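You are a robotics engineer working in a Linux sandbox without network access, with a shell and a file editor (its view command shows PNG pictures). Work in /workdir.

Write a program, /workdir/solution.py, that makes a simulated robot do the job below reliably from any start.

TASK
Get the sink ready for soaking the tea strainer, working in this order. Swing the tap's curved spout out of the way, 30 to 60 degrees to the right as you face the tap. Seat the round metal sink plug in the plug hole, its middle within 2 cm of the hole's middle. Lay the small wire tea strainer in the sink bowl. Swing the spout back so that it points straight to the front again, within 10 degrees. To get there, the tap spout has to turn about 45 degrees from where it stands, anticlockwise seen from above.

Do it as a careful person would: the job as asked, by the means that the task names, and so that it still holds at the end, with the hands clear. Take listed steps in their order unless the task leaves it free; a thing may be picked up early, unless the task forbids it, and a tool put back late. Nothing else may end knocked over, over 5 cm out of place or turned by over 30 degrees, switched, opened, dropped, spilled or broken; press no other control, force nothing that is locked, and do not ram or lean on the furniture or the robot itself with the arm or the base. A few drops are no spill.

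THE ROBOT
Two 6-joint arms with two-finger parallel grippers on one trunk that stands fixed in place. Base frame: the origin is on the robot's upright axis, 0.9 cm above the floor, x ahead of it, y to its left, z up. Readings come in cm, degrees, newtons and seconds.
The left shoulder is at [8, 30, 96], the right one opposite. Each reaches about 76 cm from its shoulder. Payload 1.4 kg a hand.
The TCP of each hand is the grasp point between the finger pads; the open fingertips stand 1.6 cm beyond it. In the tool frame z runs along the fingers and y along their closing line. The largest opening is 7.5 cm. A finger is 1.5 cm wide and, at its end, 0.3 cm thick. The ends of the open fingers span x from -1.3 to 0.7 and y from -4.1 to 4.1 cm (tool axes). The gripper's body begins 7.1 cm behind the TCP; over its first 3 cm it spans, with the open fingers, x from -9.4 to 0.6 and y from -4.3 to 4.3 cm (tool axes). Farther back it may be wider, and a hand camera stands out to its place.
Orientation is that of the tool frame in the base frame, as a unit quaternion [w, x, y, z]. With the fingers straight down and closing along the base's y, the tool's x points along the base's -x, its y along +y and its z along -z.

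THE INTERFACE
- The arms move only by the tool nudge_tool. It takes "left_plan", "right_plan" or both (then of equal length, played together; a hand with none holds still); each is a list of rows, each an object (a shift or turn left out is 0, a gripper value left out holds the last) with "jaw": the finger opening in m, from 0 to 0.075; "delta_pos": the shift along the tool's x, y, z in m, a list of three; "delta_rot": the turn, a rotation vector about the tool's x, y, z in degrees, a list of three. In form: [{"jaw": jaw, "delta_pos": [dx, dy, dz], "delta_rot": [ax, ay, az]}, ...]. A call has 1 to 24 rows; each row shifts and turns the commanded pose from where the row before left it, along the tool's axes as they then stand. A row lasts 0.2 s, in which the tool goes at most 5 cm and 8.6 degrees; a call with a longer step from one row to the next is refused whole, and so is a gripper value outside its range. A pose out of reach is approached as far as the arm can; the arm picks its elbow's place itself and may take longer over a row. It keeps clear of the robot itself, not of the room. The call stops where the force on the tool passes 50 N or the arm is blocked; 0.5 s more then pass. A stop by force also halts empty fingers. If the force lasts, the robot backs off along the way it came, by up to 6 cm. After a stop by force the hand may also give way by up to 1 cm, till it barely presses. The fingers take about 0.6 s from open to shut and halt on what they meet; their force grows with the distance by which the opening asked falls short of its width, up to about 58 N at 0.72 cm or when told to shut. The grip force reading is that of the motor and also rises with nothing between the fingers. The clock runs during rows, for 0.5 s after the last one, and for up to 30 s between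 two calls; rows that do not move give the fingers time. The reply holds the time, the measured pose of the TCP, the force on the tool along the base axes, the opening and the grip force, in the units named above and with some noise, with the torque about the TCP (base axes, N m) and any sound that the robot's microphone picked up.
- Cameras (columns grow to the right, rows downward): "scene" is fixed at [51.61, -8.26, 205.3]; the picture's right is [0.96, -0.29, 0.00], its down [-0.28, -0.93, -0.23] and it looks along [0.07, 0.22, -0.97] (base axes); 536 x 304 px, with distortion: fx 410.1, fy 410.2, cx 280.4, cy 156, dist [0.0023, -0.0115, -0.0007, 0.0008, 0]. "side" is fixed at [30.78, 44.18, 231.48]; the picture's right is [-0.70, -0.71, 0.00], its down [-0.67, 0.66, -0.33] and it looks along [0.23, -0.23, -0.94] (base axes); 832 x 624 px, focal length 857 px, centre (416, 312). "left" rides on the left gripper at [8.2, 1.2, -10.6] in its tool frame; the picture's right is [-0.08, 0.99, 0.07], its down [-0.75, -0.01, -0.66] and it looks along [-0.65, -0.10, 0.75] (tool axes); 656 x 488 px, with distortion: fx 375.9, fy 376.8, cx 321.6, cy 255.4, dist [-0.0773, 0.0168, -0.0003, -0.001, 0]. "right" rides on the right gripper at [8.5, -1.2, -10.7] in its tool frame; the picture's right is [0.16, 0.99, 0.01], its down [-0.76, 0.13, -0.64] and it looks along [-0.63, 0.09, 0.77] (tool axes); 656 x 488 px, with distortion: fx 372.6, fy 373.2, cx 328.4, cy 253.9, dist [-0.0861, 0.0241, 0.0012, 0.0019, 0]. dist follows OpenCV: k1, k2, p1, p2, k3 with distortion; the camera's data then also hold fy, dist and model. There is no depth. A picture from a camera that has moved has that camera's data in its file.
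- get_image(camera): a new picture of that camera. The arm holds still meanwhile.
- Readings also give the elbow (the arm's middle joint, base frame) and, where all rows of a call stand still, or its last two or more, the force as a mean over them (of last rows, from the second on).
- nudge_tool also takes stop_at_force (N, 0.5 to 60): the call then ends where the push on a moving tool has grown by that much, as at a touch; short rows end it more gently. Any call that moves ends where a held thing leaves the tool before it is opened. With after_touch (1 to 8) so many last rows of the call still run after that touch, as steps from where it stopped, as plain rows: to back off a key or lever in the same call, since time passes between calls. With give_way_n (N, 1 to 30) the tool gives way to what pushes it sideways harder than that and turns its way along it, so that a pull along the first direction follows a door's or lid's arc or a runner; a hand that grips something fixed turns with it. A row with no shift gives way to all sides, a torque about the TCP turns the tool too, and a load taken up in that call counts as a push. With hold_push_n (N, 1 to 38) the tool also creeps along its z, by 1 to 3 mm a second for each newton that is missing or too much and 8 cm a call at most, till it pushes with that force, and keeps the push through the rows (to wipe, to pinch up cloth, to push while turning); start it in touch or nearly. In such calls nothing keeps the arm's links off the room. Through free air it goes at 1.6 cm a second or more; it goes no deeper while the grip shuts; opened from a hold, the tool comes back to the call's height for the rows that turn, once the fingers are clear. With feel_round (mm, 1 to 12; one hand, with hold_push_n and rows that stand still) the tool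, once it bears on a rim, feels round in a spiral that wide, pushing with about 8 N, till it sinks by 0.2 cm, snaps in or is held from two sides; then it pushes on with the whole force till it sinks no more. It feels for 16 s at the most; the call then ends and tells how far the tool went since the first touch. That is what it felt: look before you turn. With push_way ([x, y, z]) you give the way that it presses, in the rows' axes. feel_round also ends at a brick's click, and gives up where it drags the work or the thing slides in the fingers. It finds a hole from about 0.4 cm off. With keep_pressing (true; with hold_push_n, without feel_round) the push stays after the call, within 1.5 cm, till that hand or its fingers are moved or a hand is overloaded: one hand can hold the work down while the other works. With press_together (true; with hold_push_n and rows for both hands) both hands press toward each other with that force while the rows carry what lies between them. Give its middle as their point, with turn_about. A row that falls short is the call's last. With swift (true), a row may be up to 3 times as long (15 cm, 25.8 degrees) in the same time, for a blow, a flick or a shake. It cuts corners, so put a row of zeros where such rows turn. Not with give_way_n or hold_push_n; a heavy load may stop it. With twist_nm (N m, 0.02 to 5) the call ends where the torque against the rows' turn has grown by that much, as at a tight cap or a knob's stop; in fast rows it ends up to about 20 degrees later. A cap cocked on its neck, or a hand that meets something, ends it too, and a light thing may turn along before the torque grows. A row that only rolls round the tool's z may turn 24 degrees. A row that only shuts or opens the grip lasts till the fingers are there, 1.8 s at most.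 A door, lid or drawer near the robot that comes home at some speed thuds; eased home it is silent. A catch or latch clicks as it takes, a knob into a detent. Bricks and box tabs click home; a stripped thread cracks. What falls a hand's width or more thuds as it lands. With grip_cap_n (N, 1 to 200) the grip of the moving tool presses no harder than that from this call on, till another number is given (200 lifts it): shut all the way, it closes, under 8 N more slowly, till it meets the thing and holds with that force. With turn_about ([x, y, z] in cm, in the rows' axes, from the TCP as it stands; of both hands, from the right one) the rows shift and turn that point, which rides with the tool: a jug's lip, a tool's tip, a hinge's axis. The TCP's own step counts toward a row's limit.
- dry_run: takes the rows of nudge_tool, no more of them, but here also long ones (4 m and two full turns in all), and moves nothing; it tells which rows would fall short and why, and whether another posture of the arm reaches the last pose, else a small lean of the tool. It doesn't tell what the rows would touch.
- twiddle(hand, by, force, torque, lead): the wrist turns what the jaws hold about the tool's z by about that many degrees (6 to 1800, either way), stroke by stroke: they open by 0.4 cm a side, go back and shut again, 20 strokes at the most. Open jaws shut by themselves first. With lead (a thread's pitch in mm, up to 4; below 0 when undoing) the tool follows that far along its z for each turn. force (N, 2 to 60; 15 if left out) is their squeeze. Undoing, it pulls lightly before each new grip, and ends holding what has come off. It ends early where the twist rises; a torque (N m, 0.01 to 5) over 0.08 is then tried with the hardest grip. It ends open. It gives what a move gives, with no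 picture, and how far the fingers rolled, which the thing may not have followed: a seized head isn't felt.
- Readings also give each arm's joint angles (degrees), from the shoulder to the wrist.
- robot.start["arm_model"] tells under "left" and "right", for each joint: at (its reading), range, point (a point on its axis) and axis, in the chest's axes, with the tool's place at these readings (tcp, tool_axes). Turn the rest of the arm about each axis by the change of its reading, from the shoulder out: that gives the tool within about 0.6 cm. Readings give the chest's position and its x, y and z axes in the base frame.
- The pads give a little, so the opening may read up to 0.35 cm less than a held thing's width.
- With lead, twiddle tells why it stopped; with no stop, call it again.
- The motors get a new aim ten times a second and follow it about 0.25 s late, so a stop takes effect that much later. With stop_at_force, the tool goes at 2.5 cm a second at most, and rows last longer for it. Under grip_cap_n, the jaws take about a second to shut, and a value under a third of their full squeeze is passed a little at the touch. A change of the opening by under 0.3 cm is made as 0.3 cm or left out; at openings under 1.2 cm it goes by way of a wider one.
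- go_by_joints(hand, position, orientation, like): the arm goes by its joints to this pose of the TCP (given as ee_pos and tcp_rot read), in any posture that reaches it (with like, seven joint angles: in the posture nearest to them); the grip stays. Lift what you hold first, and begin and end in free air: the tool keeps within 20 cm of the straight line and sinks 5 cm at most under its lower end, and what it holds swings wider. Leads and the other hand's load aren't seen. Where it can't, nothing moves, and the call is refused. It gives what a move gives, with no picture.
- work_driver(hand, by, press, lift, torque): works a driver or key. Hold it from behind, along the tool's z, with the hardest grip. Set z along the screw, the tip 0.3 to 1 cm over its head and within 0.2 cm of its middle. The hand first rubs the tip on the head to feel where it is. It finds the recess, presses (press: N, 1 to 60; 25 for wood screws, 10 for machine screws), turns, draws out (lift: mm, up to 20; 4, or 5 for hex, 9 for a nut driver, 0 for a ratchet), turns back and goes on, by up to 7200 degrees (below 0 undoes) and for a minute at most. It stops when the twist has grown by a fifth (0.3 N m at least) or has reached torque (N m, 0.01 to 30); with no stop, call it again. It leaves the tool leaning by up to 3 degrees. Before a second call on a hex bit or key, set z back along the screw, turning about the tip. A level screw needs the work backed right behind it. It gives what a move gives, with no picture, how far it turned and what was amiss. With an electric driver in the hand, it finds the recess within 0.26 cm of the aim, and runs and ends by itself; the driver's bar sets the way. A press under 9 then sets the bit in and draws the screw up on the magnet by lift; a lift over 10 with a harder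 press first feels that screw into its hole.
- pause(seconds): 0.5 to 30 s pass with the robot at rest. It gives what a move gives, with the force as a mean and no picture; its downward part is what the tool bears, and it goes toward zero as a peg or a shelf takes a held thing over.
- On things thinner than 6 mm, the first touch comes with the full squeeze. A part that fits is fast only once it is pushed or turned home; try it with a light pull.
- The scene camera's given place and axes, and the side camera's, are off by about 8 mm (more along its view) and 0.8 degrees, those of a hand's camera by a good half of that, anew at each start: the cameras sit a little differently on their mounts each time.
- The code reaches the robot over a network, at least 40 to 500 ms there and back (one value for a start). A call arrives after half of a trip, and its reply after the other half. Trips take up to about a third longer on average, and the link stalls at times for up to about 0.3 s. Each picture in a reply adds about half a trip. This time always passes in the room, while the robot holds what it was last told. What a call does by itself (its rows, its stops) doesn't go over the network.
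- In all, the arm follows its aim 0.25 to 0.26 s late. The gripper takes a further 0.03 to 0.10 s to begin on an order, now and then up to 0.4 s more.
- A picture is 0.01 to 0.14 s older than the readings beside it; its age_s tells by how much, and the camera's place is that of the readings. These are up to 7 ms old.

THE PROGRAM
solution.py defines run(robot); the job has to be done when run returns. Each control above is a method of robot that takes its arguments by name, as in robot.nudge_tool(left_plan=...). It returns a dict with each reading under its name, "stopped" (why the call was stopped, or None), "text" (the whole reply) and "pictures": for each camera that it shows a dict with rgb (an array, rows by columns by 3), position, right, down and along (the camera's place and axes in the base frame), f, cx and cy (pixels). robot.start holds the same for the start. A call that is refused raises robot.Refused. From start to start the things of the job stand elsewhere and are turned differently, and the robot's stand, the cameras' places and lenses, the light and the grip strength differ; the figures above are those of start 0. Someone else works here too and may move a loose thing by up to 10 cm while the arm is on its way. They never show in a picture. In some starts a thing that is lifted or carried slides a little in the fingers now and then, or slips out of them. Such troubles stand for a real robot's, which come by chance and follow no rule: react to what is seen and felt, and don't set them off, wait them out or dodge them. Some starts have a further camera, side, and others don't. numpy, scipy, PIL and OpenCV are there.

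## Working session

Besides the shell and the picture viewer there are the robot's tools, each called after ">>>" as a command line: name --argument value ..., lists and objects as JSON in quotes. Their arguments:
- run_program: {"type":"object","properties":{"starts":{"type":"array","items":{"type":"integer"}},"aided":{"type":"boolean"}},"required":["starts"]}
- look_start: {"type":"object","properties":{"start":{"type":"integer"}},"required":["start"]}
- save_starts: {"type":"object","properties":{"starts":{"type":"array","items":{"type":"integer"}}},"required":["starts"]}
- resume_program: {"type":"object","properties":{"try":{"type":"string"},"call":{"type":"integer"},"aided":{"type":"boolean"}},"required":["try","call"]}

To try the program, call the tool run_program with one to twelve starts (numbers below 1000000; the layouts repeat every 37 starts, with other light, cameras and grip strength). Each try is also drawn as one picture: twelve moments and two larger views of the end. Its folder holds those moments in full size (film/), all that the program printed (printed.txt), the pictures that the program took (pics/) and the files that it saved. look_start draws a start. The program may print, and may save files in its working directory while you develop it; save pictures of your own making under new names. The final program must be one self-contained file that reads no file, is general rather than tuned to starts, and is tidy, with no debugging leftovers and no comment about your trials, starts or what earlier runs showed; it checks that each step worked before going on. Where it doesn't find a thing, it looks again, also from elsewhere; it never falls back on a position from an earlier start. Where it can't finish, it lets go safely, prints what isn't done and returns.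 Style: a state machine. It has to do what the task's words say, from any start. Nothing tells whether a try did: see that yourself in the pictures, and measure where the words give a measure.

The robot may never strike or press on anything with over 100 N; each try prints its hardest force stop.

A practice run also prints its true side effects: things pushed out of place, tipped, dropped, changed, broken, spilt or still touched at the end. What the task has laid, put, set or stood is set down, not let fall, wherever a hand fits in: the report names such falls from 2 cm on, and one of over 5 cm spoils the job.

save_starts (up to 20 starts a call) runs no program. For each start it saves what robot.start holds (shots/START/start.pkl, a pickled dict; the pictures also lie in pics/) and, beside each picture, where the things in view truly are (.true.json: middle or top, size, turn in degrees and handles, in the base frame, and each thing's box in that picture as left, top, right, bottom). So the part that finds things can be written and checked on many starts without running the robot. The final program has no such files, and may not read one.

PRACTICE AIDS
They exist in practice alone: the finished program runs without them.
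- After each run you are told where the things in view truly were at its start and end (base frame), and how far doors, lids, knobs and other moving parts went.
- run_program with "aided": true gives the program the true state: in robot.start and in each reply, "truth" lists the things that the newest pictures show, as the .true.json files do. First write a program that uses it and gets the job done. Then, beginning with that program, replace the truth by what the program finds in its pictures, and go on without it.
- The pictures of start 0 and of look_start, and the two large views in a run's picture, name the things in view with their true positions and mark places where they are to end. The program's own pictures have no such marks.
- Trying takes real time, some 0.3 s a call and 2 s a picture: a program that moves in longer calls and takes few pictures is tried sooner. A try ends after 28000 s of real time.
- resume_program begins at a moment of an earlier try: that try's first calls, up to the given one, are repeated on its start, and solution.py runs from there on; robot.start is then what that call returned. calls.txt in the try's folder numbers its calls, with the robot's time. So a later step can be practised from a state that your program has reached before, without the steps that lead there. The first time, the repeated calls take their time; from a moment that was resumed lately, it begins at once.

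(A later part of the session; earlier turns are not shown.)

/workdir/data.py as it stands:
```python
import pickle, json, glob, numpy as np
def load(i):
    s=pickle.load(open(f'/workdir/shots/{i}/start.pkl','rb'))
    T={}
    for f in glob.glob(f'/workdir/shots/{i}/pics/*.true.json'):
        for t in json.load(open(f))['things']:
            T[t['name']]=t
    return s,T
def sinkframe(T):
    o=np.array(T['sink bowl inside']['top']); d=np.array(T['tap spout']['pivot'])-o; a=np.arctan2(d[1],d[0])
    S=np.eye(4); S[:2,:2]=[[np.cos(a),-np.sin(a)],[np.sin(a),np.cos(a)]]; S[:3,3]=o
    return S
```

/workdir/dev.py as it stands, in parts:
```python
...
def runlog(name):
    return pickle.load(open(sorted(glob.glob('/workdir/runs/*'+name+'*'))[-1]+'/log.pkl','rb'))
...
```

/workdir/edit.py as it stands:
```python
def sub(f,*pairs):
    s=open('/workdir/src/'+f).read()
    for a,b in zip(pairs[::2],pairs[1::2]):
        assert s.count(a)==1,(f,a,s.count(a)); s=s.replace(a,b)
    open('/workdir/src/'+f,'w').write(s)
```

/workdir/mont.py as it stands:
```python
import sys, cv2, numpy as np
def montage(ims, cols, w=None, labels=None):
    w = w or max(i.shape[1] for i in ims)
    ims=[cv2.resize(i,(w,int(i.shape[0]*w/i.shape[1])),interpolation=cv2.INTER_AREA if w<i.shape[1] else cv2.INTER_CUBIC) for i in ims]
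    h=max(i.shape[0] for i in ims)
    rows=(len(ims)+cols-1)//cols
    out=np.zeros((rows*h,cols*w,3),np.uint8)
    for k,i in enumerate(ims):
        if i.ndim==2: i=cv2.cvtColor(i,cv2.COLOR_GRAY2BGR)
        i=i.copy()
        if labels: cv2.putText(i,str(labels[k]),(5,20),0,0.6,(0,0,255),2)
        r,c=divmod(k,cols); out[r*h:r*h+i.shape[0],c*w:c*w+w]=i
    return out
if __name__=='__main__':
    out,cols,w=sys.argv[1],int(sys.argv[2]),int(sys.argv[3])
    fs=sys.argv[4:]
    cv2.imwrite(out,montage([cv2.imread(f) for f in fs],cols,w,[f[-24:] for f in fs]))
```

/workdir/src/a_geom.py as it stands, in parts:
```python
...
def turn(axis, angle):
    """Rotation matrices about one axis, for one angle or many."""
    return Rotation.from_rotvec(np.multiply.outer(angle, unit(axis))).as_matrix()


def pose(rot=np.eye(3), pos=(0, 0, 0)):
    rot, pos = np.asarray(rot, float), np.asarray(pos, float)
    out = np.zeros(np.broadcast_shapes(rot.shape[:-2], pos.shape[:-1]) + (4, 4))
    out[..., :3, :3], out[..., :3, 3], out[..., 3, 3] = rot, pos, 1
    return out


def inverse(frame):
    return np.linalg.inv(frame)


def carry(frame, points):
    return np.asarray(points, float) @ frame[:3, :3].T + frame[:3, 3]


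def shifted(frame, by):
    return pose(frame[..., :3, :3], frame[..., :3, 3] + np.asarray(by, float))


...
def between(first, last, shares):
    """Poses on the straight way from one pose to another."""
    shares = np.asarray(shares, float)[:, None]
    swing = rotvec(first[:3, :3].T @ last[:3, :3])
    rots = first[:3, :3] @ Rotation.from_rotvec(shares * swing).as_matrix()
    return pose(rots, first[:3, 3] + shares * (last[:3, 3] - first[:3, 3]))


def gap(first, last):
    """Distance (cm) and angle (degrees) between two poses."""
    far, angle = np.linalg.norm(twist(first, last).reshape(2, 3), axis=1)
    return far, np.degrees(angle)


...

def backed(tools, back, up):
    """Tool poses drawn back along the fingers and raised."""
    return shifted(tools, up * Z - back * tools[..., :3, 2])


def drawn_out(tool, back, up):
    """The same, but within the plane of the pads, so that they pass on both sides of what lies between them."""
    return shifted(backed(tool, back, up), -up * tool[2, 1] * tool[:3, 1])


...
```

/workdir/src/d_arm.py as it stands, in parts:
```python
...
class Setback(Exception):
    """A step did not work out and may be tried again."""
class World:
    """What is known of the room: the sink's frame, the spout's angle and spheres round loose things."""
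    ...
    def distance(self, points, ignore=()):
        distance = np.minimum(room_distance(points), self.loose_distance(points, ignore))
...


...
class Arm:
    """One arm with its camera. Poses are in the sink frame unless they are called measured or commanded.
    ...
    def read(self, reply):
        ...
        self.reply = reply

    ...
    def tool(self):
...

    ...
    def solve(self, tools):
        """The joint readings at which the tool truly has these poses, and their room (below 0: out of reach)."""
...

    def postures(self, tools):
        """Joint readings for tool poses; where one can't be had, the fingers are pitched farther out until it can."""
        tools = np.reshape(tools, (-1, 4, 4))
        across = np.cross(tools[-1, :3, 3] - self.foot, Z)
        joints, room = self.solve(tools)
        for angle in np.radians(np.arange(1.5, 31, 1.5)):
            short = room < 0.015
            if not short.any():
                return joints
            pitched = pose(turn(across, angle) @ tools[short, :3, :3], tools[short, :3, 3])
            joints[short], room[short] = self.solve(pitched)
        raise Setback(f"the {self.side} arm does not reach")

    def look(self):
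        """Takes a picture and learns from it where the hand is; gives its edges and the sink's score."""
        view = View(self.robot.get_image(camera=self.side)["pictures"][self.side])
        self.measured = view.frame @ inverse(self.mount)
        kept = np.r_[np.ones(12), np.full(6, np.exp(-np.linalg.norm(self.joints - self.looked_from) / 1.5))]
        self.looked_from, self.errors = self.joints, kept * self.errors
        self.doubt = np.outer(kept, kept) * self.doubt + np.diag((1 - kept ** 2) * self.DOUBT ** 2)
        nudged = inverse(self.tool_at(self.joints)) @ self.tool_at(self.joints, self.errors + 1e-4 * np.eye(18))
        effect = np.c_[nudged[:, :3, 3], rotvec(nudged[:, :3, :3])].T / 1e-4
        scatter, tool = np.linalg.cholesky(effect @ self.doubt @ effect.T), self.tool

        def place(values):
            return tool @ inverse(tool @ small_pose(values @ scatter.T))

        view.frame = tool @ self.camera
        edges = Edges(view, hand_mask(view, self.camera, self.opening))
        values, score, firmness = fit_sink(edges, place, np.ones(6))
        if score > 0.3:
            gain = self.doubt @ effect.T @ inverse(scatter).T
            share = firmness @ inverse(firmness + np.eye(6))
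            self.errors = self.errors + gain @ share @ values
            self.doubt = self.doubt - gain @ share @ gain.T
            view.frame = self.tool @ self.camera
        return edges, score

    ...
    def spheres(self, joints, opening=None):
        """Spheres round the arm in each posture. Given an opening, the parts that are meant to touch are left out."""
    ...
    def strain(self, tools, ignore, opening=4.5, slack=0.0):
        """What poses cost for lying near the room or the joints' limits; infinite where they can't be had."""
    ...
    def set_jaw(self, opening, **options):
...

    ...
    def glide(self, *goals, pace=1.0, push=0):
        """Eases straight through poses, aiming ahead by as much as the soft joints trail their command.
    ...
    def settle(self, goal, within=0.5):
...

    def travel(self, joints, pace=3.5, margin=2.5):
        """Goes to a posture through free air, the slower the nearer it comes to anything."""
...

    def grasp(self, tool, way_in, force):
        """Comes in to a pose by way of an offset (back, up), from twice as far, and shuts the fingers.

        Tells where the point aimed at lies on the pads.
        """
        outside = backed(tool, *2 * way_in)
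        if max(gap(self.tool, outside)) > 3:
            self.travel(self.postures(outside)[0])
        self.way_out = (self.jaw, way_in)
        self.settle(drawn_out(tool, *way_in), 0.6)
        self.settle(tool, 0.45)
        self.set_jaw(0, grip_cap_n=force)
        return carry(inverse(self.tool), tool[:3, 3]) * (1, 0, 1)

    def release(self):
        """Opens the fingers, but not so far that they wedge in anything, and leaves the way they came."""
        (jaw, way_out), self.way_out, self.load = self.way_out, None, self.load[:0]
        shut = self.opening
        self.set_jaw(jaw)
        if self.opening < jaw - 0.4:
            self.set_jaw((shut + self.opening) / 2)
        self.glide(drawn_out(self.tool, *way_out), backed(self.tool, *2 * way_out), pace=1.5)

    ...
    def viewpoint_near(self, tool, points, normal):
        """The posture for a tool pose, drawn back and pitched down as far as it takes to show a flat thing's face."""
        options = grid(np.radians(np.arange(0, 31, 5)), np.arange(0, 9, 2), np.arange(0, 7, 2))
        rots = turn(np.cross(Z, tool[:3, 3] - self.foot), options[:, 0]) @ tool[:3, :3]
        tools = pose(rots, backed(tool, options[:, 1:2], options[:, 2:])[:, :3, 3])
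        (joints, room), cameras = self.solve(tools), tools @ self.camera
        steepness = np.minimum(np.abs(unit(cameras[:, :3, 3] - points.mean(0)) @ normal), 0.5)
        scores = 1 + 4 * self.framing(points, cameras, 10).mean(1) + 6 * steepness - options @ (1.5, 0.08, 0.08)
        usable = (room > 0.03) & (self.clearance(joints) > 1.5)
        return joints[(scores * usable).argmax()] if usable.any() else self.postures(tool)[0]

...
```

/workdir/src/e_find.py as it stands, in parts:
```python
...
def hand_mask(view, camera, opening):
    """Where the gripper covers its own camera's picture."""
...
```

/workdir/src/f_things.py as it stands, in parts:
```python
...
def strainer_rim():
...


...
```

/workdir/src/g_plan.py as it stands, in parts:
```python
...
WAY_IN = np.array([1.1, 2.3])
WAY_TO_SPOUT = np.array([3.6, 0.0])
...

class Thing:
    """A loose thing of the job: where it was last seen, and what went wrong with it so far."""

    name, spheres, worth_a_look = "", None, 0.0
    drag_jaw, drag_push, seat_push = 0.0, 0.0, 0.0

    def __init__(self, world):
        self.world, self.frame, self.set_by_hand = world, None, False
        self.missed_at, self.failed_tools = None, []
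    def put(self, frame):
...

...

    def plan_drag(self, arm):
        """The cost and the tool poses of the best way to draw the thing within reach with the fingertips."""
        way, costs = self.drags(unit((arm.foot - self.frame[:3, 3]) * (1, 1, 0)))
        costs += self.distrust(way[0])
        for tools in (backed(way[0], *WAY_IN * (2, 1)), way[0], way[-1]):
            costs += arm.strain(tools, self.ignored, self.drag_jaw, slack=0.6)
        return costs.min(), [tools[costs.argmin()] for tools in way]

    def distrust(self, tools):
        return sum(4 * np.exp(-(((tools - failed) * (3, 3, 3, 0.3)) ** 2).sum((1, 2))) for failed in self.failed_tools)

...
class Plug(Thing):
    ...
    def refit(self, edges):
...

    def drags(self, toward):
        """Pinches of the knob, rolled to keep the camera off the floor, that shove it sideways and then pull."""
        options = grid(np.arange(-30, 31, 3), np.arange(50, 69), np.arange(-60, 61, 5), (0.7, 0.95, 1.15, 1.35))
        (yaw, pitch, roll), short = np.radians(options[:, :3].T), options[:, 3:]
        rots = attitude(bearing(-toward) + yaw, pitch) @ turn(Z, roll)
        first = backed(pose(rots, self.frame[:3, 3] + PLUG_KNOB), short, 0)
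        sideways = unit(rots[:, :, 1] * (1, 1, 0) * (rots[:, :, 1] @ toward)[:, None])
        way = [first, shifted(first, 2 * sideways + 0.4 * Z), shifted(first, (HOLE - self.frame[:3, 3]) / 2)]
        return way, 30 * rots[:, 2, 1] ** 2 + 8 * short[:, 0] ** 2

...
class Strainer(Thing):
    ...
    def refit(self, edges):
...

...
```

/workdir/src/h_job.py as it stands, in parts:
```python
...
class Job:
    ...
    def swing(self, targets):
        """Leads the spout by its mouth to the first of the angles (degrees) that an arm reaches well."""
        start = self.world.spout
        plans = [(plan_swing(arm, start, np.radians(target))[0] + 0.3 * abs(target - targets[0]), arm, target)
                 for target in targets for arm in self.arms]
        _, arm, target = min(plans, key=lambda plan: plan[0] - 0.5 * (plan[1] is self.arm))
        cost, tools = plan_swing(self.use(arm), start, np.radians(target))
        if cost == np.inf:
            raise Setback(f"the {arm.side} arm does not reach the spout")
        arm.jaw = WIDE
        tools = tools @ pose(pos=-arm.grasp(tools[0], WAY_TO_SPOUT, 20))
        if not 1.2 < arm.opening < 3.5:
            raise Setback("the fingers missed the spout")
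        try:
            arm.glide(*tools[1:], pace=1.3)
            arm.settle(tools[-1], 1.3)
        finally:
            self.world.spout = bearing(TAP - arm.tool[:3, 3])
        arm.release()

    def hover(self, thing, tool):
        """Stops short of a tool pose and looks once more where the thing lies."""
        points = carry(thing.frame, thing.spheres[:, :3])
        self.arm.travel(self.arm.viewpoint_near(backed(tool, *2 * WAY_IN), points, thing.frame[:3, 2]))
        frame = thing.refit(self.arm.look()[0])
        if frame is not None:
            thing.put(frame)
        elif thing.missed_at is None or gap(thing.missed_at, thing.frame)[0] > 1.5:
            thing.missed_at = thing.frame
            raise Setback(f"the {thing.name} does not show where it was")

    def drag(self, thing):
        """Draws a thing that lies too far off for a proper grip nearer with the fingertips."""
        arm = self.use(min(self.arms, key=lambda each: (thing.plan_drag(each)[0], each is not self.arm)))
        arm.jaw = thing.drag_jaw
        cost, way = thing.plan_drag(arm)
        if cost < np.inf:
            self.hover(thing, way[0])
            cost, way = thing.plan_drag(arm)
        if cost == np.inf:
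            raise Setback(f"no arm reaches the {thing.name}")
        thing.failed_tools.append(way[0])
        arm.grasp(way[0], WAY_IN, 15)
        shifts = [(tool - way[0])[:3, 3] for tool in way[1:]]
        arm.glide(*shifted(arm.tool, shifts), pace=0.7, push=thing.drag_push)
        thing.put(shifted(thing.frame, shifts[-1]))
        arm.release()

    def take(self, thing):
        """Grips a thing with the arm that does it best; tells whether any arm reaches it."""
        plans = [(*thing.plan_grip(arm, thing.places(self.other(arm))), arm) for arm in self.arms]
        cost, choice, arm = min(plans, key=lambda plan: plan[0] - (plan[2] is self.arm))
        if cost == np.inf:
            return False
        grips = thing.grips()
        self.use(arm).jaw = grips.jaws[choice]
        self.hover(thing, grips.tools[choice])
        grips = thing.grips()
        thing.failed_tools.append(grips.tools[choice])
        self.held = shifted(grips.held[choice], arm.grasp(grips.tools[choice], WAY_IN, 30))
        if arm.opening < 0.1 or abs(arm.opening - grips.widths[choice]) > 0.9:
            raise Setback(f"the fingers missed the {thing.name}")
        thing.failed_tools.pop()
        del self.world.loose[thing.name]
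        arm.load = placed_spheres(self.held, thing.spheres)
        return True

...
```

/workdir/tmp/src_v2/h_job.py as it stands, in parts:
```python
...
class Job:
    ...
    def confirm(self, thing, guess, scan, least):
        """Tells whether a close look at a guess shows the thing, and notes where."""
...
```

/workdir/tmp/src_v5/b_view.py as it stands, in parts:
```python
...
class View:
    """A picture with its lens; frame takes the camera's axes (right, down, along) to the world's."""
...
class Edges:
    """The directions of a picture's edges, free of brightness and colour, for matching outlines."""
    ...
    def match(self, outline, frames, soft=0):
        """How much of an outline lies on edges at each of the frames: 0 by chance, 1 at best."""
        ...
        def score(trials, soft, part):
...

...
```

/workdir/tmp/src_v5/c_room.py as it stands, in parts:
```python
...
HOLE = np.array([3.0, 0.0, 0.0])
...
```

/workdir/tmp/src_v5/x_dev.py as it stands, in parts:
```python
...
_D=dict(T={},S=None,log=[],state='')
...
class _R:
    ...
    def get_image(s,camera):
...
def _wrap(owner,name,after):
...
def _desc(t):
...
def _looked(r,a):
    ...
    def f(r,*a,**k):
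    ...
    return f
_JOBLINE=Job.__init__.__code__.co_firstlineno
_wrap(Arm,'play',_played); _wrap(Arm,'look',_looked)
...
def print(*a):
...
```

```bash
cd /workdir; python chk.py 037; grep -B14 -A6 "Setback" runs/037_start3003/trace.txt | cut -c1-140; grep -B12 -A6 "Setback" runs/037_start3005/trace.txt | cut -c1-140;  grep -B3 -A4 "Setback" runs/037_start2999/trace.txt | cut -c1-140
```

```text
2997 KAApTSpstLstLscBB sink 1.21(0) 1.13(1) look>=0.51 cl 1.8 B release F 10 t settle w 2.17 1.98 1.75 1.75 2.24
     plug 76 87 84 66 62; str 73 78 71 73; fit 56 55; spout 31 62 57 38;
2998 KAApTSpstLscBB sink 1.27(2) 1.33(1) look>=0.45 cl 1.9 T set_jaw F 10 L settle w 2.18 2.02 0.51 2.18
     plug 87 79 79 58 67; str 81 85 70; fit 26; spout 28 52 51 32;
2999 KAApTSps!stLstLscBB sink 1.07(1) 1.14(2) look>=0.47 cl 1.3 t set_jaw F 14 T settle w 2.28 2.1 1.73 1.73 2.22
     plug 70 76 84 73 75; str 56 74 69 60; fit 64 59; spout 32 41 50 31;
3000 KAApTD!pTDpTSpstLscBB sink 0.81(2) 1.22(1) look>=0.00 cl -1.0 D settle F 10 B settle w 2.24 2.05 1.03 2.05 1.73 2.17
     plug 77 73 68 72 71 62 62 60 74; str 67 80 75; fit 59; spout 39 23 33 44; D:glide:stopped in row 11 (right hand): the held thing left the tool; the comm p:release:the right forearm leant on something, up to 17 N
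3001 KAApTSpstLscBB sink 0.97(2) 1.16(0) look>=0.54 cl 1.9 t set_jaw F 10 T travel w 2.23 1.91 0.54 2.26
     plug 60 75 75 68 75; str 71 74 62; fit 45; spout 33 27 52 28;
3002 KAApTSpst!stLscBB sink 1.23(1) 1.00(0) look>=0.48 cl 1.3 A release F 13 p travel w 2.16 1.95 1.74 2.18
     plug 77 78 50 73 62; str 25(5.7) 68 80 78 69; fit 44 46; spout 34 20 52 46;
3003 KAApTSpst!stLscBB sink 1.01(2) 1.36(1) look>=0.00 cl 1.1 L release F 14 L settle w 2.21 1.92 0.0 0.56 2.24
     plug 90 69 84 56 51; str 74 80 30(32.7) 72 78 61; fit 48 31; spout 40 52 63 41;
3004 KAApTSpstLscBB sink 1.28(1) 1.06(1) look>=0.46 cl 1.6 A release F 16 t travel w 2.17 1.95 0.78 2.26
     plug 84 74 73 52 53; str 66 58 80; fit 47; spout 23 45 44 23;
3005 KAApT!pTSpstLscBB sink 1.00(1) 1.16(1) look>=0.51 cl 1.0 t set_jaw F 17 S settle w 2.22 0.0 1.99 1.73 2.24
     plug 68 78 67 76 74 64 72; str 82 85 63; fit 53; spout 31 58 62 22;
3006 KAApTSpstLscBB sink 1.04(2) 1.06(1) look>=0.58 cl 1.0 t settle F 16 B settle w 2.21 1.95 1.74 2.29
     plug 60 71 81 79 77; str 79 74 51; fit 56(0.9); spout 28(2.5) 39 50 34; T:settle:the left upper arm leant on something, up to 16 N
3007 KAApTSpst!stLscBB sink 0.81(1) 1.12(1) look>=0.42 cl 1.0 L release F 16 L glide w 2.19 1.9 1.73 2.23
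     plug 70 71 68 61 74; str 80 84 30(17.0) 58 88 71; fit 9(8.3) 82; spout 37 31 36 38;
3008 KAApTSpstLscBB sink 0.86(3) 1.15(1) look>=0.35 cl 0.8 L release F 15 S travel w 2.21 2.0 1.75 2.28
     plug 74 79 66 64 57; str 68 85 70; fit 49; spout 25 50 35 29;
   FOUND str 0.74 (array([ -4.3, -43.9,  19.7]), 102, 1) truth (array([ -4.5, -43.7,  19.8]), 100, 0)
     travel r t133 [ -9.8 -35.2  33.8] y122 p-29 l-19 lag [ 0.3  0.1 -0.3] F [-6. -4. -3.] w 7.5 0.0 cl11.2 
   look 10 1.09 [ -9.7 -35.5  33.7] y121 p-29 l-19
   FOUND str 0.80 (array([ -4.3, -43.8,  19.9]), 101, 1) truth (array([ -4.5, -43.7,  19.8]), 100, 0)
STATE take_strainer
   plan left inf
   plan right 9.1 [ -8.  -40.9  20.4] y-59 p44 l13 0.5
     travel r t149 [ -9.1 -39.4  30. ] y-59 p44 l12 lag [ 0.1 -0.3  0.6] F [-1. -0. -1.] w 3.16 0.0 cl12.8 
   look 11 0.73 [ -9.3 -39.6  29.9] y-59 p44 l12
   FOUND fit 0.48 (array([ -4.4, -44. ,  19.7]), 101, 1) truth (array([ -4.5, -43.7,  19.8]), 100, 0)
     travel r t151 [ -9.1 -39.7  25.8] y-59 p44 l11 lag [ 0.  -0.1  0.6] F [10.  5.  4.] w 3.16 0.0 cl8.7 
     settle r t153 [ -9.1 -40.7  23. ] y-59 p45 l12 lag [ 0.1 -0.2  0.6] F [6. 4. 1.] w 3.16 0.0 cl5.8 
     settle r t156 [ -8.1 -41.1  20.2] y-59 p45 l12 lag [ 0.1 -0.2 -0.7] F [-1.  0.  2.] w 3.16 0.0 cl2.9 
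     set_jaw r t158 [ -8.1 -41.2  20. ] y-59 p45 l12 lag [ 0.  -0.1 -0.4] F [-2. -1.  0.] w 0.0 39.2 cl2.7 
Setback in take_strainer: the fingers missed the strainer
STATE find_strainer
     release r t160 [ -8.1 -41.1  20. ] y-59 p45 l12 lag [ 0.  -0.1 -0.4] F [-3. -1. -1.] w 3.2 0.0 cl2.7 
     release r t163 [ -9.2 -40.   26. ] y-59 p45 l11 lag [ 0.2  0.1 -0.2] F [-2. -2. -1.] w 3.2 0.0 cl8.8 
     travel r t165 [-10.3 -44.7  31.6] y-52 p16 l19 lag [ 0.1 -0.1 -0.3] F [-6. -1. -4.] w 7.49 0.0 cl14.6 
   look 12 0.97 [-10.3 -44.8  31.7] y-52 p16 l19
   FOUND str 0.30 (array([ 24.9, -40.7,  20. ]), -133, 0) truth (array([ -7.5, -36.6,  19.8]), 107, 3)
     travel l t50 [-8.  13.3 16. ] y-20 p6 l5 lag [ 0.   0.1 -0.3] F [-2. -1.  1.] w 7.5 0.0 cl5.9 
   look 4 0.76 [-7.8 13.3 16.2] y-20 p6 l5
   FOUND plug 0.78 [-9.4 10.7  0. ] truth (array([-9.6, 10.9, -0.1]), 0)
STATE take_plug
   plan left 0.4 [-9.5 10.5  2.5] y84 p36 l0 2.0
   plan right inf
     travel l t59 [-9.5  9.3  9.1] y84 p36 l-0 lag [-0.1 -0.1 -0.3] F [ 2. -0.  1.] w 4.5 0.1 cl2.7 
   look 5 0.77 [-8.9  9.3  8.8] y84 p36 l-1
   FOUND plug 0.67 [-9.5 11.   0. ] truth (array([-9.6, 10.9, -0.1]), 0)
     settle l t62 [-9.7 10.   5.4] y84 p36 l0 lag [-0.1  0.1 -0.3] F [ 2. -1.  1.] w 4.5 0.1 cl2.2 
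     settle l t65 [-9.5 10.6  2.5] y84 p36 l-0 lag [-0.2  0.3 -0.6] F [ 0. -0.  2.] w 4.5 0.0 cl2.3 
     set_jaw l t68 [-9.6 10.7  2.2] y84 p36 l0 lag [-0.2  0.2 -0.3] F [ 1. -0.  1.] w 0.0 33.2 cl2.2 
Setback in take_plug: the fingers missed the plug
STATE find_plug
     release l t70 [-9.6 10.7  2.1] y84 p36 l0 lag [-0.2  0.2 -0.3] F [-0.  0.  1.] w 4.52 0.0 cl2.2 
     release l t73 [-9.8  9.7  8.3] y84 p36 l1 lag [ 0.3 -0.4  0.9] F [ 0.  0. -2.] w 4.52 0.1 cl2.1 
     travel l t78 [-6.5  9.2 14.1] y47 p4 l-5 lag [ 0.   0.  -0.3] F [-6.  0. -1.] w 7.5 0.0 cl4.4 
   look 6 0.75 [-6.8  9.5 14.2] y46 p4 l-5
   FOUND plug 0.76 [-8.9  2.1  0. ] truth (array([-9. ,  2.1, -0.1]), 0)
     travel l t108 [-47.3   5.   28.6] y20 p13 l1 lag [-0.3  0.3  0.2] F [ 2. -0.  2.] w 7.5 0.1 cl10.1 
     travel r t114 [-18.3 -29.1  31. ] y38 p54 l-8 lag [ 0.3  0.4 -0.2] F [-3. -3. -2.] w 7.5 0.1 cl9.5 
   look 8 0.69 [-17.3 -28.3  30.6] y37 p54 l-11
Setback in find_strainer: the right hand does not see the sink
STATE find_strainer
     travel r t117 [-23.4 -30.7  37. ] y44 p45 l0 lag [-0.1 -0.1  0.4] F [-3. -2. -4.] w 7.5 0.1 cl9.6 
   look 9 1.08 [-23.5 -30.7  37.1] y45 p45 l0
     travel r t122 [-13.5 -43.9  40.7] y-80 p-31 l33 lag [ 0.3 -0.1 -0. ] F [-6.  2. -6.] w 7.5 0.1 cl14.7 
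```

```bash
cd /workdir && export OMP_NUM_THREADS=1 OPENBLAS_NUM_THREADS=1; grep -B8 -A4 "leant" runs/037_start3006/trace.txt | cut -c1-170; grep -H "leant" runs/0[23]*/trace.txt | sed 's/trace.txt: *//; s/ lag.* cl/ cl/; s/leant on something, up to//; s/runs.//' | cut -c1-150; cat > t47.py <<'EOF'
from dev import *
class R: pass
r=R(); r.start=load(3) if isinstance(load(3),dict) else load(3)[0]
for d in sorted(glob.glob('runs/0[23]*')):
    try: M=pickle.load(open(d+'/moves.pkl','rb')); assert any('leant' in m['text'] for m in M); L=pickle.load(open(d+'/log.pkl','rb'))
    except Exception: continue
    for m in M:
        if 'leant' in m['text']:
            l=[l for l in L if l['h']==m['h'] and l['tag'] in('take_plug','drag_plug')][0]
            w=World(); w.sink=l['sink']; w.spout=l['spout']; a=Arm(r,l['h'],w); a.errors=l['err']; a.camera=l['cam']
            p,rad=a.spheres(m['q'][None],4.5); c=(w.distance(p)-rad)[0]
            print(d[5:],np.degrees(m['q']).round(),'upper',c[:4],p[0,3],'fore %.1f'%c[4:22].min(),'err',a.errors[:3],np.degrees(a.errors[3:10]).round(1)); break
print(a.kin.points, a.kin.lengths)
EOF
python t47.py
```

```text
   FOUND plug 0.71 [11.3  7.7  0. ] truth (array([11.2,  7.7, -0.1]), 0)
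STATE take_plug
   plan left 2.5 [10.9  7.7  2.4] y6 p48 l0 2.0
   plan right inf
     travel l t65 [9.4 7.4 9.2] y6 p49 l0 lag [-0.1  0.1 -0.7] F [-9. -0.  0.] w 4.51 0.0 cl6.4 
   look 5 0.77 [8.7 6.7 8.5] y6 p49 l0
   FOUND plug 0.81 [11.2  7.8  0. ] truth (array([11.2,  7.7, -0.1]), 0)
     settle l t70 [10.1  7.5  5.7] y6 p48 l-0 lag [-0.1  0.2 -0.8] F [-10.  -0.   1.] w 4.51 0.0 cl4.7 
     settle l t73 [11.1  7.7  2.5] y6 p50 l-0 lag [-0.2  0.3 -0.5] F [0. 1. 0.] w 4.51 0.2 cl2.0  the left upper arm leant on something, up to 16 N
     set_jaw l t75 [11.3  7.7  2.5] y6 p51 l-0 lag [-0.4  0.3 -0.5] F [-1. -1.  0.] w 1.95 26.3 cl1.9 
STATE seat_plug
     glide l t78 [11.3  7.8  5.3] y6 p50 l-0 lag [0.1 0.2 0.8] F [ 2.  0. -0.] w 1.94 26.3 cl3.4 
     travel l t81 [2.7 0.2 3.7] y30 p46 l1 lag [ 0.4 -0.1  1.3] F [11. -2. -2.] w 1.94 25.9 cl3.5 
025_start2001/set_jaw r t84 [ 2.1 17.7  4.6] y93 p54 l-47 cl0.4  the right forearm  8 N
025_start2001/release r t88 [ 0.4 15.9  8.2] y94 p52 l-44 cl2.7  the right forearm  5 N
025_start2001/settle r t118 [ 1.1 17.9  4.8] y79 p59 l-37 cl0.4  the right forearm  11 N
025_start2001/settle r t119 [ 1.2 17.9  5. ] y79 p59 l-37 cl0.5  the right forearm  18 N
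025_start2001/settle r t121 [ 1.  18.   5.1] y79 p60 l-37 cl0.3  the right forearm  15 N
025_start2001/settle r t123 [ 1.  18.1  5.1] y79 p60 l-37 cl0.3  the right forearm  13 N
025_start2001/set_jaw r t125 [ 1.  17.9  5. ] y79 p60 l-37 cl0.3  the right forearm  14 N
025_start2001/release r t127 [ 1.  17.9  4.9] y79 p59 l-37 cl0.4  the right forearm  7 N
025_start2001/release r t129 [-0.5 16.6  9.9] y79 p59 l-37 cl2.7  the right forearm  13 N
027_start2112/glide r t76 [-0.3 16.   3.2] y90 p55 l-39 cl0.4 stopped in row 5 (right hand): the held thing left the tool; the commanded pose is now t
027_start2112/glide r t107 [ 0.3 16.   3.6] y101 p49 l-49 cl0.5 stopped in row 4 (right hand): the held thing left the tool; the commanded pose is now
027_start2186/glide r t87 [2.2 8.8 4.2] y102 p50 l-50 cl2.4  the right forearm  6 N
027_start2260/glide r t87 [2.2 8.8 4.6] y94 p54 l-45 cl2.1  the right forearm  6 N
027_start2297/glide r t85 [2.1 9.1 4.7] y101 p52 l-51 cl2.0  the right forearm  9 N
028_start2112/glide r t72 [ 0.2 15.5  2.7] y102 p49 l-47 cl0.4 stopped in row 5 (right hand): the held thing left the tool; the commanded pose is now 
028_start2334/glide r t78 [1.6 8.5 3.1] y103 p50 l-48 cl1.8  the right forearm  14 N
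028_start2371/glide r t82 [2.  8.2 2.9] y103 p50 l-48 cl1.6  the right forearm  13 N
028_start2408/glide r t76 [1.8 8.2 2.7] y91 p56 l-40 cl1.0  the right forearm  16 N
033_start2112/glide r t82 [1.8 7.7 1.6] y95 p51 l-42 cl0.7  the right forearm  11 N
033_start2445/settle r t75 [ 1.5 16.9  3. ] y89 p58 l-41 cl0.2  the right forearm  6 N
033_start2445/glide r t81 [1.9 8.  2.9] y90 p58 l-40 cl1.1  the right forearm  13 N
033_start2482/glide r t80 [2.  8.4 2.8] y89 p58 l-41 cl0.8  the right forearm  16 N
037_start3000/glide r t80 [-0.2 16.3  3.8] y89 p58 l-40 cl0.3 stopped in row 11 (right hand): the held thing left the tool; the commanded pose is now 
037_start3000/release r t85 [-1.1 14.5  8.6] y89 p57 l-40 cl2.1  the right forearm  17 N
037_start3006/settle l t73 [11.1  7.7  2.5] y6 p50 l-0 cl2.0  the left upper arm  16 N
025_start2001 [ -4.  93.  21.   2.  71. -63.] upper [5.34 2.74 0.98 0.63] [-29.57 -15.73  21.63] fore 0.4 err [-0.51 -0.41  1.01] [-0.  -0.  -1.4  0.2  0.3 -0.  -1.5]
027_start2112 [ -5.  81.  45.  -7.  70. -57.] upper [7.   5.63 5.29 5.83] [-29.71 -16.01  26.83] fore 0.4 err [ 0.21  1.26 -1.16] [ 0.  -0.2  0.2 -0.1  0.2 -0.1 -1.7]
027_start2186 [-12.  72.  65. -17.  59. -74.] upper [7.94 7.7  8.62 9.9 ] [-27.99 -19.45  30.9 ] fore 2.4 err [0.92 1.17 0.18] [ 0.   0.   0.4 -0.1  0.2 -0.  -1.6]
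027_start2260 [-12.  71.  66. -18.  63. -66.] upper [ 8.25  8.12  9.1  10.49] [-28.33 -19.43  31.49] fore 2.1 err [1.01 1.43 0.09] [-0.  -0.1 -0.2 -0.   0.1 -0.  -1.6]
027_start2297 [-12.  71.  67. -21.  59. -74.] upper [ 7.95  7.75  8.7  10.04] [-28.11 -19.54  31.04] fore 2.1 err [ 1.    0.24 -0.82] [-0.  -0.  -0.3  0.1  0.2 -0.  -1.7]
028_start2112 [ -6.  82.  46.  -7.  67. -69.] upper [6.87 5.46 5.1  5.62] [-29.44 -16.32  26.62] fore 0.4 err [ 0.31  1.24 -1.24] [ 0.  -0.2  0.1 -0.1  0.2 -0.  -1.8]
028_start2334 [-12.  72.  67. -18.  59. -74.] upper [7.87 7.64 8.57 9.84] [-27.9  -19.5   30.84] fore 2.0 err [ 0.13  1.37 -0.84] [ 0.1 -0.   0.1 -0.1  0.2 -0.  -1.6]
028_start2371 [-13.  72.  67. -17.  60. -74.] upper [7.81 7.58 8.53 9.81] [-27.81 -19.65  30.81] fore 2.0 err [-0.12 -0.06 -0.16] [-0.1 -0.1  0.1 -0.   0.2 -0.  -1.7]
028_start2408 [-12.  72.  67. -18.  63. -61.] upper [ 8.07  7.85  8.78 10.08] [-28.06 -19.57  31.08] fore 2.1 err [0.69 0.79 0.7 ] [-0.  -0.1 -0.2  0.   0.2 -0.1 -1.6]
033_start2112 [-13.  73.  66. -15.  63. -66.] upper [7.89 7.52 8.34 9.54] [-27.97 -19.18  30.54] fore 1.8 err [ 0.31  1.03 -1.22] [ 0.  -0.2  0.3 -0.1  0.2 -0.  -1.7]
033_start2445 [ -5.  92.  25.  -0.  68. -57.] upper [5.36 2.83 1.25 0.99] [-29.29 -16.09  21.99] fore 0.2 err [1.47 0.85 0.06] [ 0.  -0.1 -0.1  0.   0.3  0.  -1.7]
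033_start2482 [-13.  72.  67. -22.  62. -60.] upper [7.74 7.5  8.42 9.68] [-27.85 -19.49  30.68] fore 1.6 err [-0.83  1.18  0.44] [-0.   0.  -0.  -0.1  0.3 -0.  -1.5]
037_start3000 [ -5.  81.  46. -10.  69. -57.] upper [7.06 5.67 5.3  5.84] [-29.78 -16.01  26.84] fore 0.3 err [ 1.45  0.84 -0.75] [-0.  -0.1 -0.3  0.   0.2 -0.  -1.7]
037_start3006 [-2. 83. 26. 16. 93.  3.] upper [8.38 5.06 3.21 3.43] [-29.06   4.33  24.43] fore 6.8 err [-2.32  0.05  0.55] [ 0.   0.  -0.2 -0.   0.6  0.1  3.4]
[[  5.99  29.99  91.91]
 [  7.99  29.99  96.  ]
 [ 19.81  29.99 119.61]
 [ 44.02  29.98 112.54]
 [ 48.02  29.98 105.16]
 [ 44.1   29.96 101.61]] [26.4  25.22  7.41]
```

```bash
cd /workdir && python - <<'EOF'
import pickle,numpy as np
np.set_printoptions(precision=1,suppress=True,linewidth=200)
for d in ('037_start3006','028_start2334'):
  M=pickle.load(open('runs/%s/moves.pkl'%d,'rb'))
  i=[k for k,m in enumerate(M) if 'leant' in m['text']][0]
  for m in M[i-1:i+2][:2]: print(np.degrees(m['aims'][:,1:3]).T, np.degrees(m['q']),np.degrees(m['qm']))
  print(M[i]['text'][-200:])
EOF
```

```text
[[68.1 68.5 69.4 70.9 72.7 74.6 76.5 77.9 78.5]
 [43.  42.6 41.4 39.5 37.2 34.5 31.7 29.5 28.5]] [-1.5 77.4 29.3 20.8 93.   2.9] [-1.5 77.4 29.3 20.9 93.   2.9]
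[[78.5 78.8 79.8 81.4 83.6 88.  82.2 83.4 83.9]
 [28.6 28.2 26.9 24.9 21.7 14.1 27.8 26.2 25.5]] [-1.6 83.3 26.2 16.1 92.8  2.6] [-1.6 82.8 27.  15.6 92.8  2.6]
llow a turn about the tool's z of: [120.0, -110.0]
the left upper arm leant on something, up to 16 N
chest position: [0.01, -0.0, 95.99]
chest axes: [[1.0, 0.0, 0.0], [0.0, 1.0, 0.0], [0.0, 0.0, 1.0]]
[[93.5]
 [25. ]] [ -5.4  92.2  24.7   2.6  66.  -69.9] [ -5.4  92.6  23.9   3.1  66.  -70. ]
[[93.5 87.  83.8 81.2 80.1 79.1 78.2 77.3 76.5 75.8 75.1 74.4 73.8 73.3 72.7 72.2 71.7]
 [24.9 34.9 41.3 46.5 48.9 51.1 53.1 55.  56.7 58.4 59.9 61.4 62.7 64.  65.3 66.4 67.5]] [-12.5  72.2  66.8 -17.8  59.  -73.9] [-12.5  72.2  66.7 -17.7  59.  -73.9]
s allow a turn about the tool's z of: [190.0, -40.0]
the right forearm leant on something, up to 14 N
chest position: [-0.0, 0.02, 96.0]
chest axes: [[1.0, 0.0, 0.0], [0.0, 1.0, 0.0], [0.0, 0.0, 1.0]]
```

```bash
cd /workdir && export OMP_NUM_THREADS=1 OPENBLAS_NUM_THREADS=1; sed -n '/STATE take_plug/,/STATE seat_plug/p' runs/037_start3000/trace.txt | grep -v "left inf\|plan right inf" | cut -c1-125; cat > t48.py <<'EOF'
from dev import *
class R: pass
r=R(); r.start=load(3) if isinstance(load(3),dict) else load(3)[0]
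for name in ('037_start3000','028_start2334'):
    l=[l for l in runlog(name) if l['tag']=='drag_plug'][0]
    w=World(); w.sink=l['sink']; w.loose=dict(l['loose']); w.spout=l['spout']
    a=Arm(r,l['h'],w); a.errors=l['err']; a.camera=l['cam']; p=Plug(w); p.put(l['found'][0][1]); c,way=p.plan_drag(a); w.loose={}
    across=np.cross(Z,way[0][:3,3]-a.foot)
    for dips in ((0,0,0),(0,2,10),(0,4,12)):
        W=[pose(turn(across,np.radians(d))@t[:3,:3],t[:3,3]) for d,t in zip(dips,way)]
        T=np.r_[between(W[0],W[1],[0,.33,.67]),between(W[1],W[2],[0,.15,.3,.5,1])]
        q,room=a.solve(T); P,rad=a.spheres(q,2); C=w.distance(P)-rad
        print(name,dips,'upper',C[:,:4].min(1)[:4],'fore',C[:,4:22].min(1),'rest',C[:,22:].min(1)[[0,3,7]])
EOF
python t48.py
```

```text
STATE take_plug
STATE drag_plug
   drag right 34.7 [ 1.5 17.1  2.6] y94 p54 l-44
   drag right 34.7 [ 1.5 17.1  2.6] y94 p54 l-44
     travel r t62 [ 0.8 15.4  8.9] y96 p50 l-41 lag [-0.1 -0.  -0.7] F [-4.  1.  2.] w 3.9 0.1 cl4.9 
   look 5 0.73 [ 0.8 15.2  8.8] y96 p50 l-41
   FOUND plug 0.68 [ 1.8 18.1  0. ] truth (array([ 1.8, 18.1, -0.1]), 0)
   drag right 36.1 [ 1.4 17.   2.7] y90 p57 l-40
     travel r t67 [ 0.2 14.8  6.4] y91 p55 l-39 lag [ 0.5 -0.1  1.8] F [ 0.  0. -2.] w 2.98 0.0 cl2.1 
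     settle r t69 [-0.3 15.9  4.4] y90 p56 l-40 lag [ 0.1  0.1 -0.4] F [-4. -0.  2.] w 2.98 0.1 cl0.5 
     settle r t72 [ 1.5 17.3  3. ] y89 p57 l-40 lag [-0.3 -0.  -1. ] F [-2.  0.  0.] w 2.98 0.0 cl-1.0 
     settle r t74 [ 1.5 17.   3.1] y89 p58 l-40 lag [-0.  -0.   0.2] F [ 7. -1. -1.] w 2.98 0.1 cl0.2 
     set_jaw r t76 [ 1.5 16.9  3.1] y89 p57 l-40 lag [0.  0.1 0.2] F [ 3.  1. -0.] w 2.05 12.5 cl0.3 
     glide r t80 [-0.2 16.3  3.8] y89 p58 l-40 lag [0. 0. 0.] F [ 4. -0. -0.] w 0.0 35.2 cl0.3 stopped in row 11 (right hand)
Setback in drag_plug: the right arm was stopped: stopped in row 11 (right hand): the held thing left the tool; the commanded 
STATE find_plug
     release r t82 [-0.1 16.4  3.8] y89 p58 l-40 lag [-0.  0. -0.] F [-1. -0. -1.] w 3.1 0.1 cl0.3 
     release r t85 [-1.1 14.5  8.6] y89 p57 l-40 lag [ 0.1 -0.2  1.1] F [ 6. -0. -2.] w 3.1 0.0 cl2.1  the right forearm lean
     travel r t88 [-0.8  7.7 15.5] y62 p39 l-40 lag [0.2 0.1 1.1] F [ 3.  0. -1.] w 7.47 0.1 cl6.6 
   look 6 0.77 [-0.6  7.6 15.5] y62 p39 l-40
   FOUND plug 0.72 [ 1.9 17.7  0. ] truth (array([ 1.9, 17.6, -0.1]), 0)
STATE take_plug
STATE drag_plug
   drag right 33.9 [ 1.6 16.8  2.6] y103 p48 l-47
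   drag right 33.9 [ 1.6 16.8  2.6] y103 p48 l-47
     travel r t98 [ 0.9 15.1  8.8] y102 p49 l-47 lag [-0.1 -0.1 -0.5] F [-8.  1.  2.] w 3.57 0.0 cl3.6 
   look 7 0.77 [ 0.8 15.1  8.9] y102 p49 l-47
   FOUND plug 0.71 [ 2.  17.6  0. ] truth (array([ 1.9, 17.6, -0.1]), 0)
   drag right 34.6 [ 1.6 16.6  2.6] y102 p50 l-47
     settle r t105 [ 0.  15.3  3.8] y103 p49 l-47 lag [ 0.1  0.1 -0.4] F [-8.  1.  3.] w 3.27 0.1 cl0.7 
     settle r t108 [ 2.1 16.9  3.5] y100 p51 l-49 lag [-0.6  0.2 -1.5] F [ 7. -2. -2.] w 3.27 0.0 cl0.2 
     settle r t110 [ 1.8 16.9  3.3] y100 p51 l-49 lag [-0.4  0.2 -0.4] F [ 2. -1. -2.] w 3.27 0.0 cl0.3 
     settle r t112 [ 1.7 16.7  3.4] y102 p49 l-47 lag [-0.4  0.2 -1.2] F [-7.  1.  3.] w 3.27 0.0 cl0.8 
     set_jaw r t115 [ 2.2 17.2  4.5] y101 p51 l-50 lag [-1.1  0.2 -2.2] F [-4.  0.  3.] w 1.03 14.1 cl0.8 
     glide r t122 [2.2 9.1 5. ] y102 p51 l-50 lag [-0.6 -0.9 -0.6] F [ 4.  1. -2.] w 0.8 29.9 cl2.2 
     release r t123 [2.3 8.3 4.4] y102 p50 l-49 lag [-0.2 -0.2 -0. ] F [ 0.  0. -1.] w 3.1 0.0 cl2.5 
     release r t126 [1.5 6.1 9.3] y102 p49 l-48 lag [ 0.3 -0.1  1.3] F [ 3.  0. -2.] w 3.1 0.1 cl4.1 
STATE find_plug
     travel r t129 [-3.2  1.8 14.8] y111 p11 l-34 lag [0.4 0.1 1.3] F [-0. -0. -2.] w 7.45 0.1 cl4.2 
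   look 8 0.68 [-3.2  1.8 14.8] y111 p12 l-34
   FOUND plug 0.62 [ 3. 10.  0.] truth (array([ 2.9,  9.9, -0.1]), 0)
STATE take_plug
   plan right 9.9 [2.8 9.7 2.4] y68 p48 l-21 2.0
     travel r t133 [1.4 8.4 8.9] y68 p48 l-21 lag [ 0.2 -0.2 -0.5] F [2. 1. 0.] w 4.16 0.0 cl7.3 
   look 9 0.77 [1.3 8.5 8.9] y68 p48 l-21
   FOUND plug 0.62 [3.  9.9 0. ] truth (array([ 2.9,  9.9, -0.1]), 0)
     settle r t137 [1.7 9.2 5.2] y68 p48 l-21 lag [ 0.1  0.1 -0.6] F [-8.  2.  1.] w 3.88 0.2 cl4.7 
     settle r t139 [3.  9.8 2.9] y67 p49 l-22 lag [-0.3  0.  -1.1] F [-6.  1.  2.] w 3.88 0.0 cl2.1 
     settle r t142 [3.2 9.9 2.9] y68 p49 l-22 lag [-0.8  0.1 -1.5] F [ 4. -1.  2.] w 3.86 0.1 cl2.1 
     settle r t144 [2.7 9.7 2.8] y68 p49 l-21 lag [-0.3 -0.1 -0.1] F [-0. -0. -0.] w 3.86 0.1 cl2.2 
     set_jaw r t146 [2.5 9.6 2.6] y69 p48 l-21 lag [-0.1 -0.1  0.1] F [ 6. -2. -0.] w 2.05 27.7 cl2.1 
STATE seat_plug
037_start3000 (0, 0, 0) upper [0.32 2.5  3.7  4.63] fore [ 0.16  0.13  0.18 -0.07  0.27  0.6   1.04  1.98] rest [0.86 1.26 0.86]
037_start3000 (0, 2, 10) upper [0.32 2.21 3.37 4.26] fore [0.16 0.28 0.53 0.36 0.9  1.49 2.31 4.56] rest [0.86 1.55 2.33]
037_start3000 (0, 4, 12) upper [0.32 1.84 2.9  3.67] fore [0.16 0.42 0.86 0.76 1.37 2.   2.88 5.19] rest [0.86 1.85 2.62]
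028_start2334 (0, 0, 0) upper [0.72 2.5  3.61 4.5 ] fore [-0.03 -0.24 -0.3  -0.26  0.06  0.29  0.64  1.6 ] rest [0.62 1.02 0.62]
028_start2334 (0, 2, 10) upper [0.72 2.31 3.35 4.2 ] fore [-0.03 -0.08  0.08  0.16  0.8   1.34  2.12  4.3 ] rest [0.62 1.38 2.37]
028_start2334 (0, 4, 12) upper [0.72 2.04 2.99 3.73] fore [-0.03  0.07  0.42  0.61  1.17  1.77  2.62  4.89] rest [0.62 1.73 2.72]
```

```bash
cd /workdir && cat > /tmp/e1.py <<'EOF'
from edit import sub
sub('d_arm.py','''        across = np.cross(tools[-1, :3, 3] - self.foot, Z)
        joints, room = self.solve(tools)
        for angle in np.radians(np.arange(1.5, 31, 1.5)):
            short = room < 0.015
            if not short.any():
                return joints
            pitched = pose(turn(across, angle) @ tools[short, :3, :3], tools[short, :3, 3])
            joints[short], room[short] = self.solve(pitched)
''','''        joints, room = self.solve(tools)
        for angle in np.radians(np.arange(0.5, 31, 0.5)):
            short = (room < 0.015) | (joints[:, 2] < self.kin.limits[2, 0] + 0.17)
            if not short.any():
                return joints
            joints[short], room[short] = self.solve(pitched(tools[short], tools[-1, :3, 3] - self.foot, angle))
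''','''        rots = turn(np.cross(Z, tool[:3, 3] - self.foot), options[:, 0]) @ tool[:3, :3]
        tools = pose(rots, backed(tool, options[:, 1:2], options[:, 2:])[:, :3, 3])
''','''        tools = pitched(backed(tool, options[:, 1:2], options[:, 2:]), tool[:3, 3] - self.foot, -options[:, 0])
''','''    def look(self):
        """Takes a picture and learns from it where the hand is; gives its edges and the sink's score."""
        view = View(self.robot.get_image(camera=self.side)["pictures"][self.side])
        self.measured = view.frame @ inverse(self.mount)
''','''    def glance(self):
        view = View(self.robot.get_image(camera=self.side)["pictures"][self.side])
        self.measured = view.frame @ inverse(self.mount)
        view.frame = self.tool @ self.camera
        return Edges(view, hand_mask(view, self.camera, self.opening))

    def look(self):
        """Takes a picture and learns from it where the hand is; gives its edges and the sink's score."""
        edges = self.glance()
''','''        view.frame = tool @ self.camera
        edges = Edges(view, hand_mask(view, self.camera, self.opening))
''','','''            view.frame = self.tool @ self.camera
        return edges, score''','''            edges.view.frame = self.tool @ self.camera
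        return edges, score''')
s=open('src/d_arm.py').read()
a=s.index('    def grasp(self'); b=s.index('    def release(self')
s=s[:a]+'''    def approach(self, tool, way_in):
        """Comes to an offset (back, up) from a pose, from twice as far."""
        outside = backed(tool, *2 * way_in)
        if max(gap(self.tool, outside)) > 3:
            self.travel(self.postures(outside)[0])
        self.way_out = (self.jaw, way_in)
        self.settle(drawn_out(tool, *way_in), 0.6)

    def grasp(self, tool, force):
        """Goes on to the pose and shuts the fingers; tells where on the pads the point aimed at lies."""
        self.settle(tool, 0.45)
        self.set_jaw(0, grip_cap_n=force)
        return carry(inverse(self.tool), tool[:3, 3]) * (1, 0, 1)

'''+s[b:]
open('src/d_arm.py','w').write(s)
sub('a_geom.py','''def backed(tools, back, up):''','''def pitched(tools, outward, angle):
    """Tool poses with the fingers pitched farther out toward a direction."""
    return pose(turn(np.cross(outward, Z), angle) @ tools[..., :3, :3], tools[..., :3, 3])


def backed(tools, back, up):''')
sub('g_plan.py','''        way = [first, shifted(first, 2 * sideways + 0.4 * Z), shifted(first, (HOLE - self.frame[:3, 3]) / 2)]
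''','''        way = [first, pitched(shifted(first, 2 * sideways + 0.2 * Z), toward, 0.07),
               pitched(shifted(first, (HOLE - self.frame[:3, 3]) / 2), toward, 0.2)]
''','''    def plan_drag(self, arm):''','''    def adjust_grip(self, arm, choice):
        """The index of the best grip close to a chosen one, once the thing and the hand have been seen anew."""
        grips = self.grips()
        changes = unlikeness(grips.tools, grips.tools[choice])
        near = np.argsort(changes)[:30]
        return near[np.argmin(4 * changes[near] + grips.costs[near] + arm.strain(grips.tools[near], self.ignored))]

    def plan_drag(self, arm):''','''sum(4 * np.exp(-(((tools - failed) * (3, 3, 3, 0.3)) ** 2).sum((1, 2))) for failed in self.failed_tools)''','''sum(4 * np.exp(-unlikeness(tools, failed)) for failed in self.failed_tools)''',
'''class Thing:''','''def unlikeness(tools, tool):
    return (((tools - tool) * (3, 3, 3, 0.4)) ** 2).sum((1, 2))


class Thing:''')
s=open('src/h_job.py').read()
a=s.index('    def hover(self'); b=s.index('    def drag(self')
s=s[:a]+'''    def confirm(self, thing, edges):
        """The thing's frame in a picture from close by. If it doesn't show, that is a setback, once for each place."""
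        frame = thing.refit(edges)
        if frame is None and (thing.missed_at is None or gap(thing.missed_at, thing.frame)[0] > 1.5):
            thing.missed_at = thing.frame
            raise Setback(f"the {thing.name} does not show where it was")
        return thing.frame if frame is None else frame

    def hover(self, thing, tool):
        """Stops short of a tool pose and measures once more where the thing lies."""
        points = carry(thing.frame, thing.spheres[:, :3])
        self.arm.travel(self.arm.viewpoint_near(backed(tool, *2 * WAY_IN), points, thing.frame[:3, 2]))
        thing.put(self.confirm(thing, self.arm.look()[0]))

    def grasp(self, thing, tool, force):
        self.arm.approach(tool, WAY_IN)
        self.confirm(thing, self.arm.glance())
        thing.failed_tools.append(tool)
        return self.arm.grasp(tool, force)

'''+s[b:]
open('src/h_job.py','w').write(s)
sub('h_job.py','''        tools = tools @ pose(pos=-arm.grasp(tools[0], WAY_TO_SPOUT, 20))
''','''        arm.approach(tools[0], WAY_TO_SPOUT)
        tools = tools @ pose(pos=-arm.grasp(tools[0], 20))
''','''        thing.failed_tools.append(way[0])
        arm.grasp(way[0], WAY_IN, 15)
        shifts = [(tool - way[0])[:3, 3] for tool in way[1:]]
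        arm.glide(*shifted(arm.tool, shifts), pace=0.7, push=thing.drag_push)
        thing.put(shifted(thing.frame, shifts[-1]))
''','''        self.grasp(thing, way[0], 15)
        arm.glide(*shifted(np.array(way[1:]), (arm.tool - way[0])[:3, 3]), pace=0.7, push=thing.drag_push)
        thing.put(shifted(thing.frame, (way[-1] - way[0])[:3, 3]))
''','''        grips = thing.grips()
        thing.failed_tools.append(grips.tools[choice])
        self.held = shifted(grips.held[choice], arm.grasp(grips.tools[choice], WAY_IN, 30))
''','''        grips, choice = thing.grips(), thing.adjust_grip(arm, choice)
        self.held = shifted(grips.held[choice], self.grasp(thing, grips.tools[choice], 30))
''')
sub('x_dev.py','''_JOBLINE=''','''def _glanced(r,a):
    if r is not None and not any(f.name=='look' for f in traceback.extract_stack()): _looked((r,9),a)
_wrap(Arm,'glance',_glanced)
_wrap(Thing,'adjust_grip',lambda r,t,a,c:r!=c and print('   adjusted',_desc(t.grips().tools[c]),'->',_desc(t.grips().tools[r])))
_JOBLINE=''','''        T,S=_D['T'],_D['S']; v=r[0]; tr=\'\'''','''        if kind=='fit': r=(r[0],a[0].match(strainer_rim(),r[0])[0])
        T,S=_D['T'],_D['S']; v=r[0]; tr=\'\'''')
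EOF
PYTHONPATH=. python /tmp/e1.py; ./build.sh x_dev && echo ok
```

```text
ok
```

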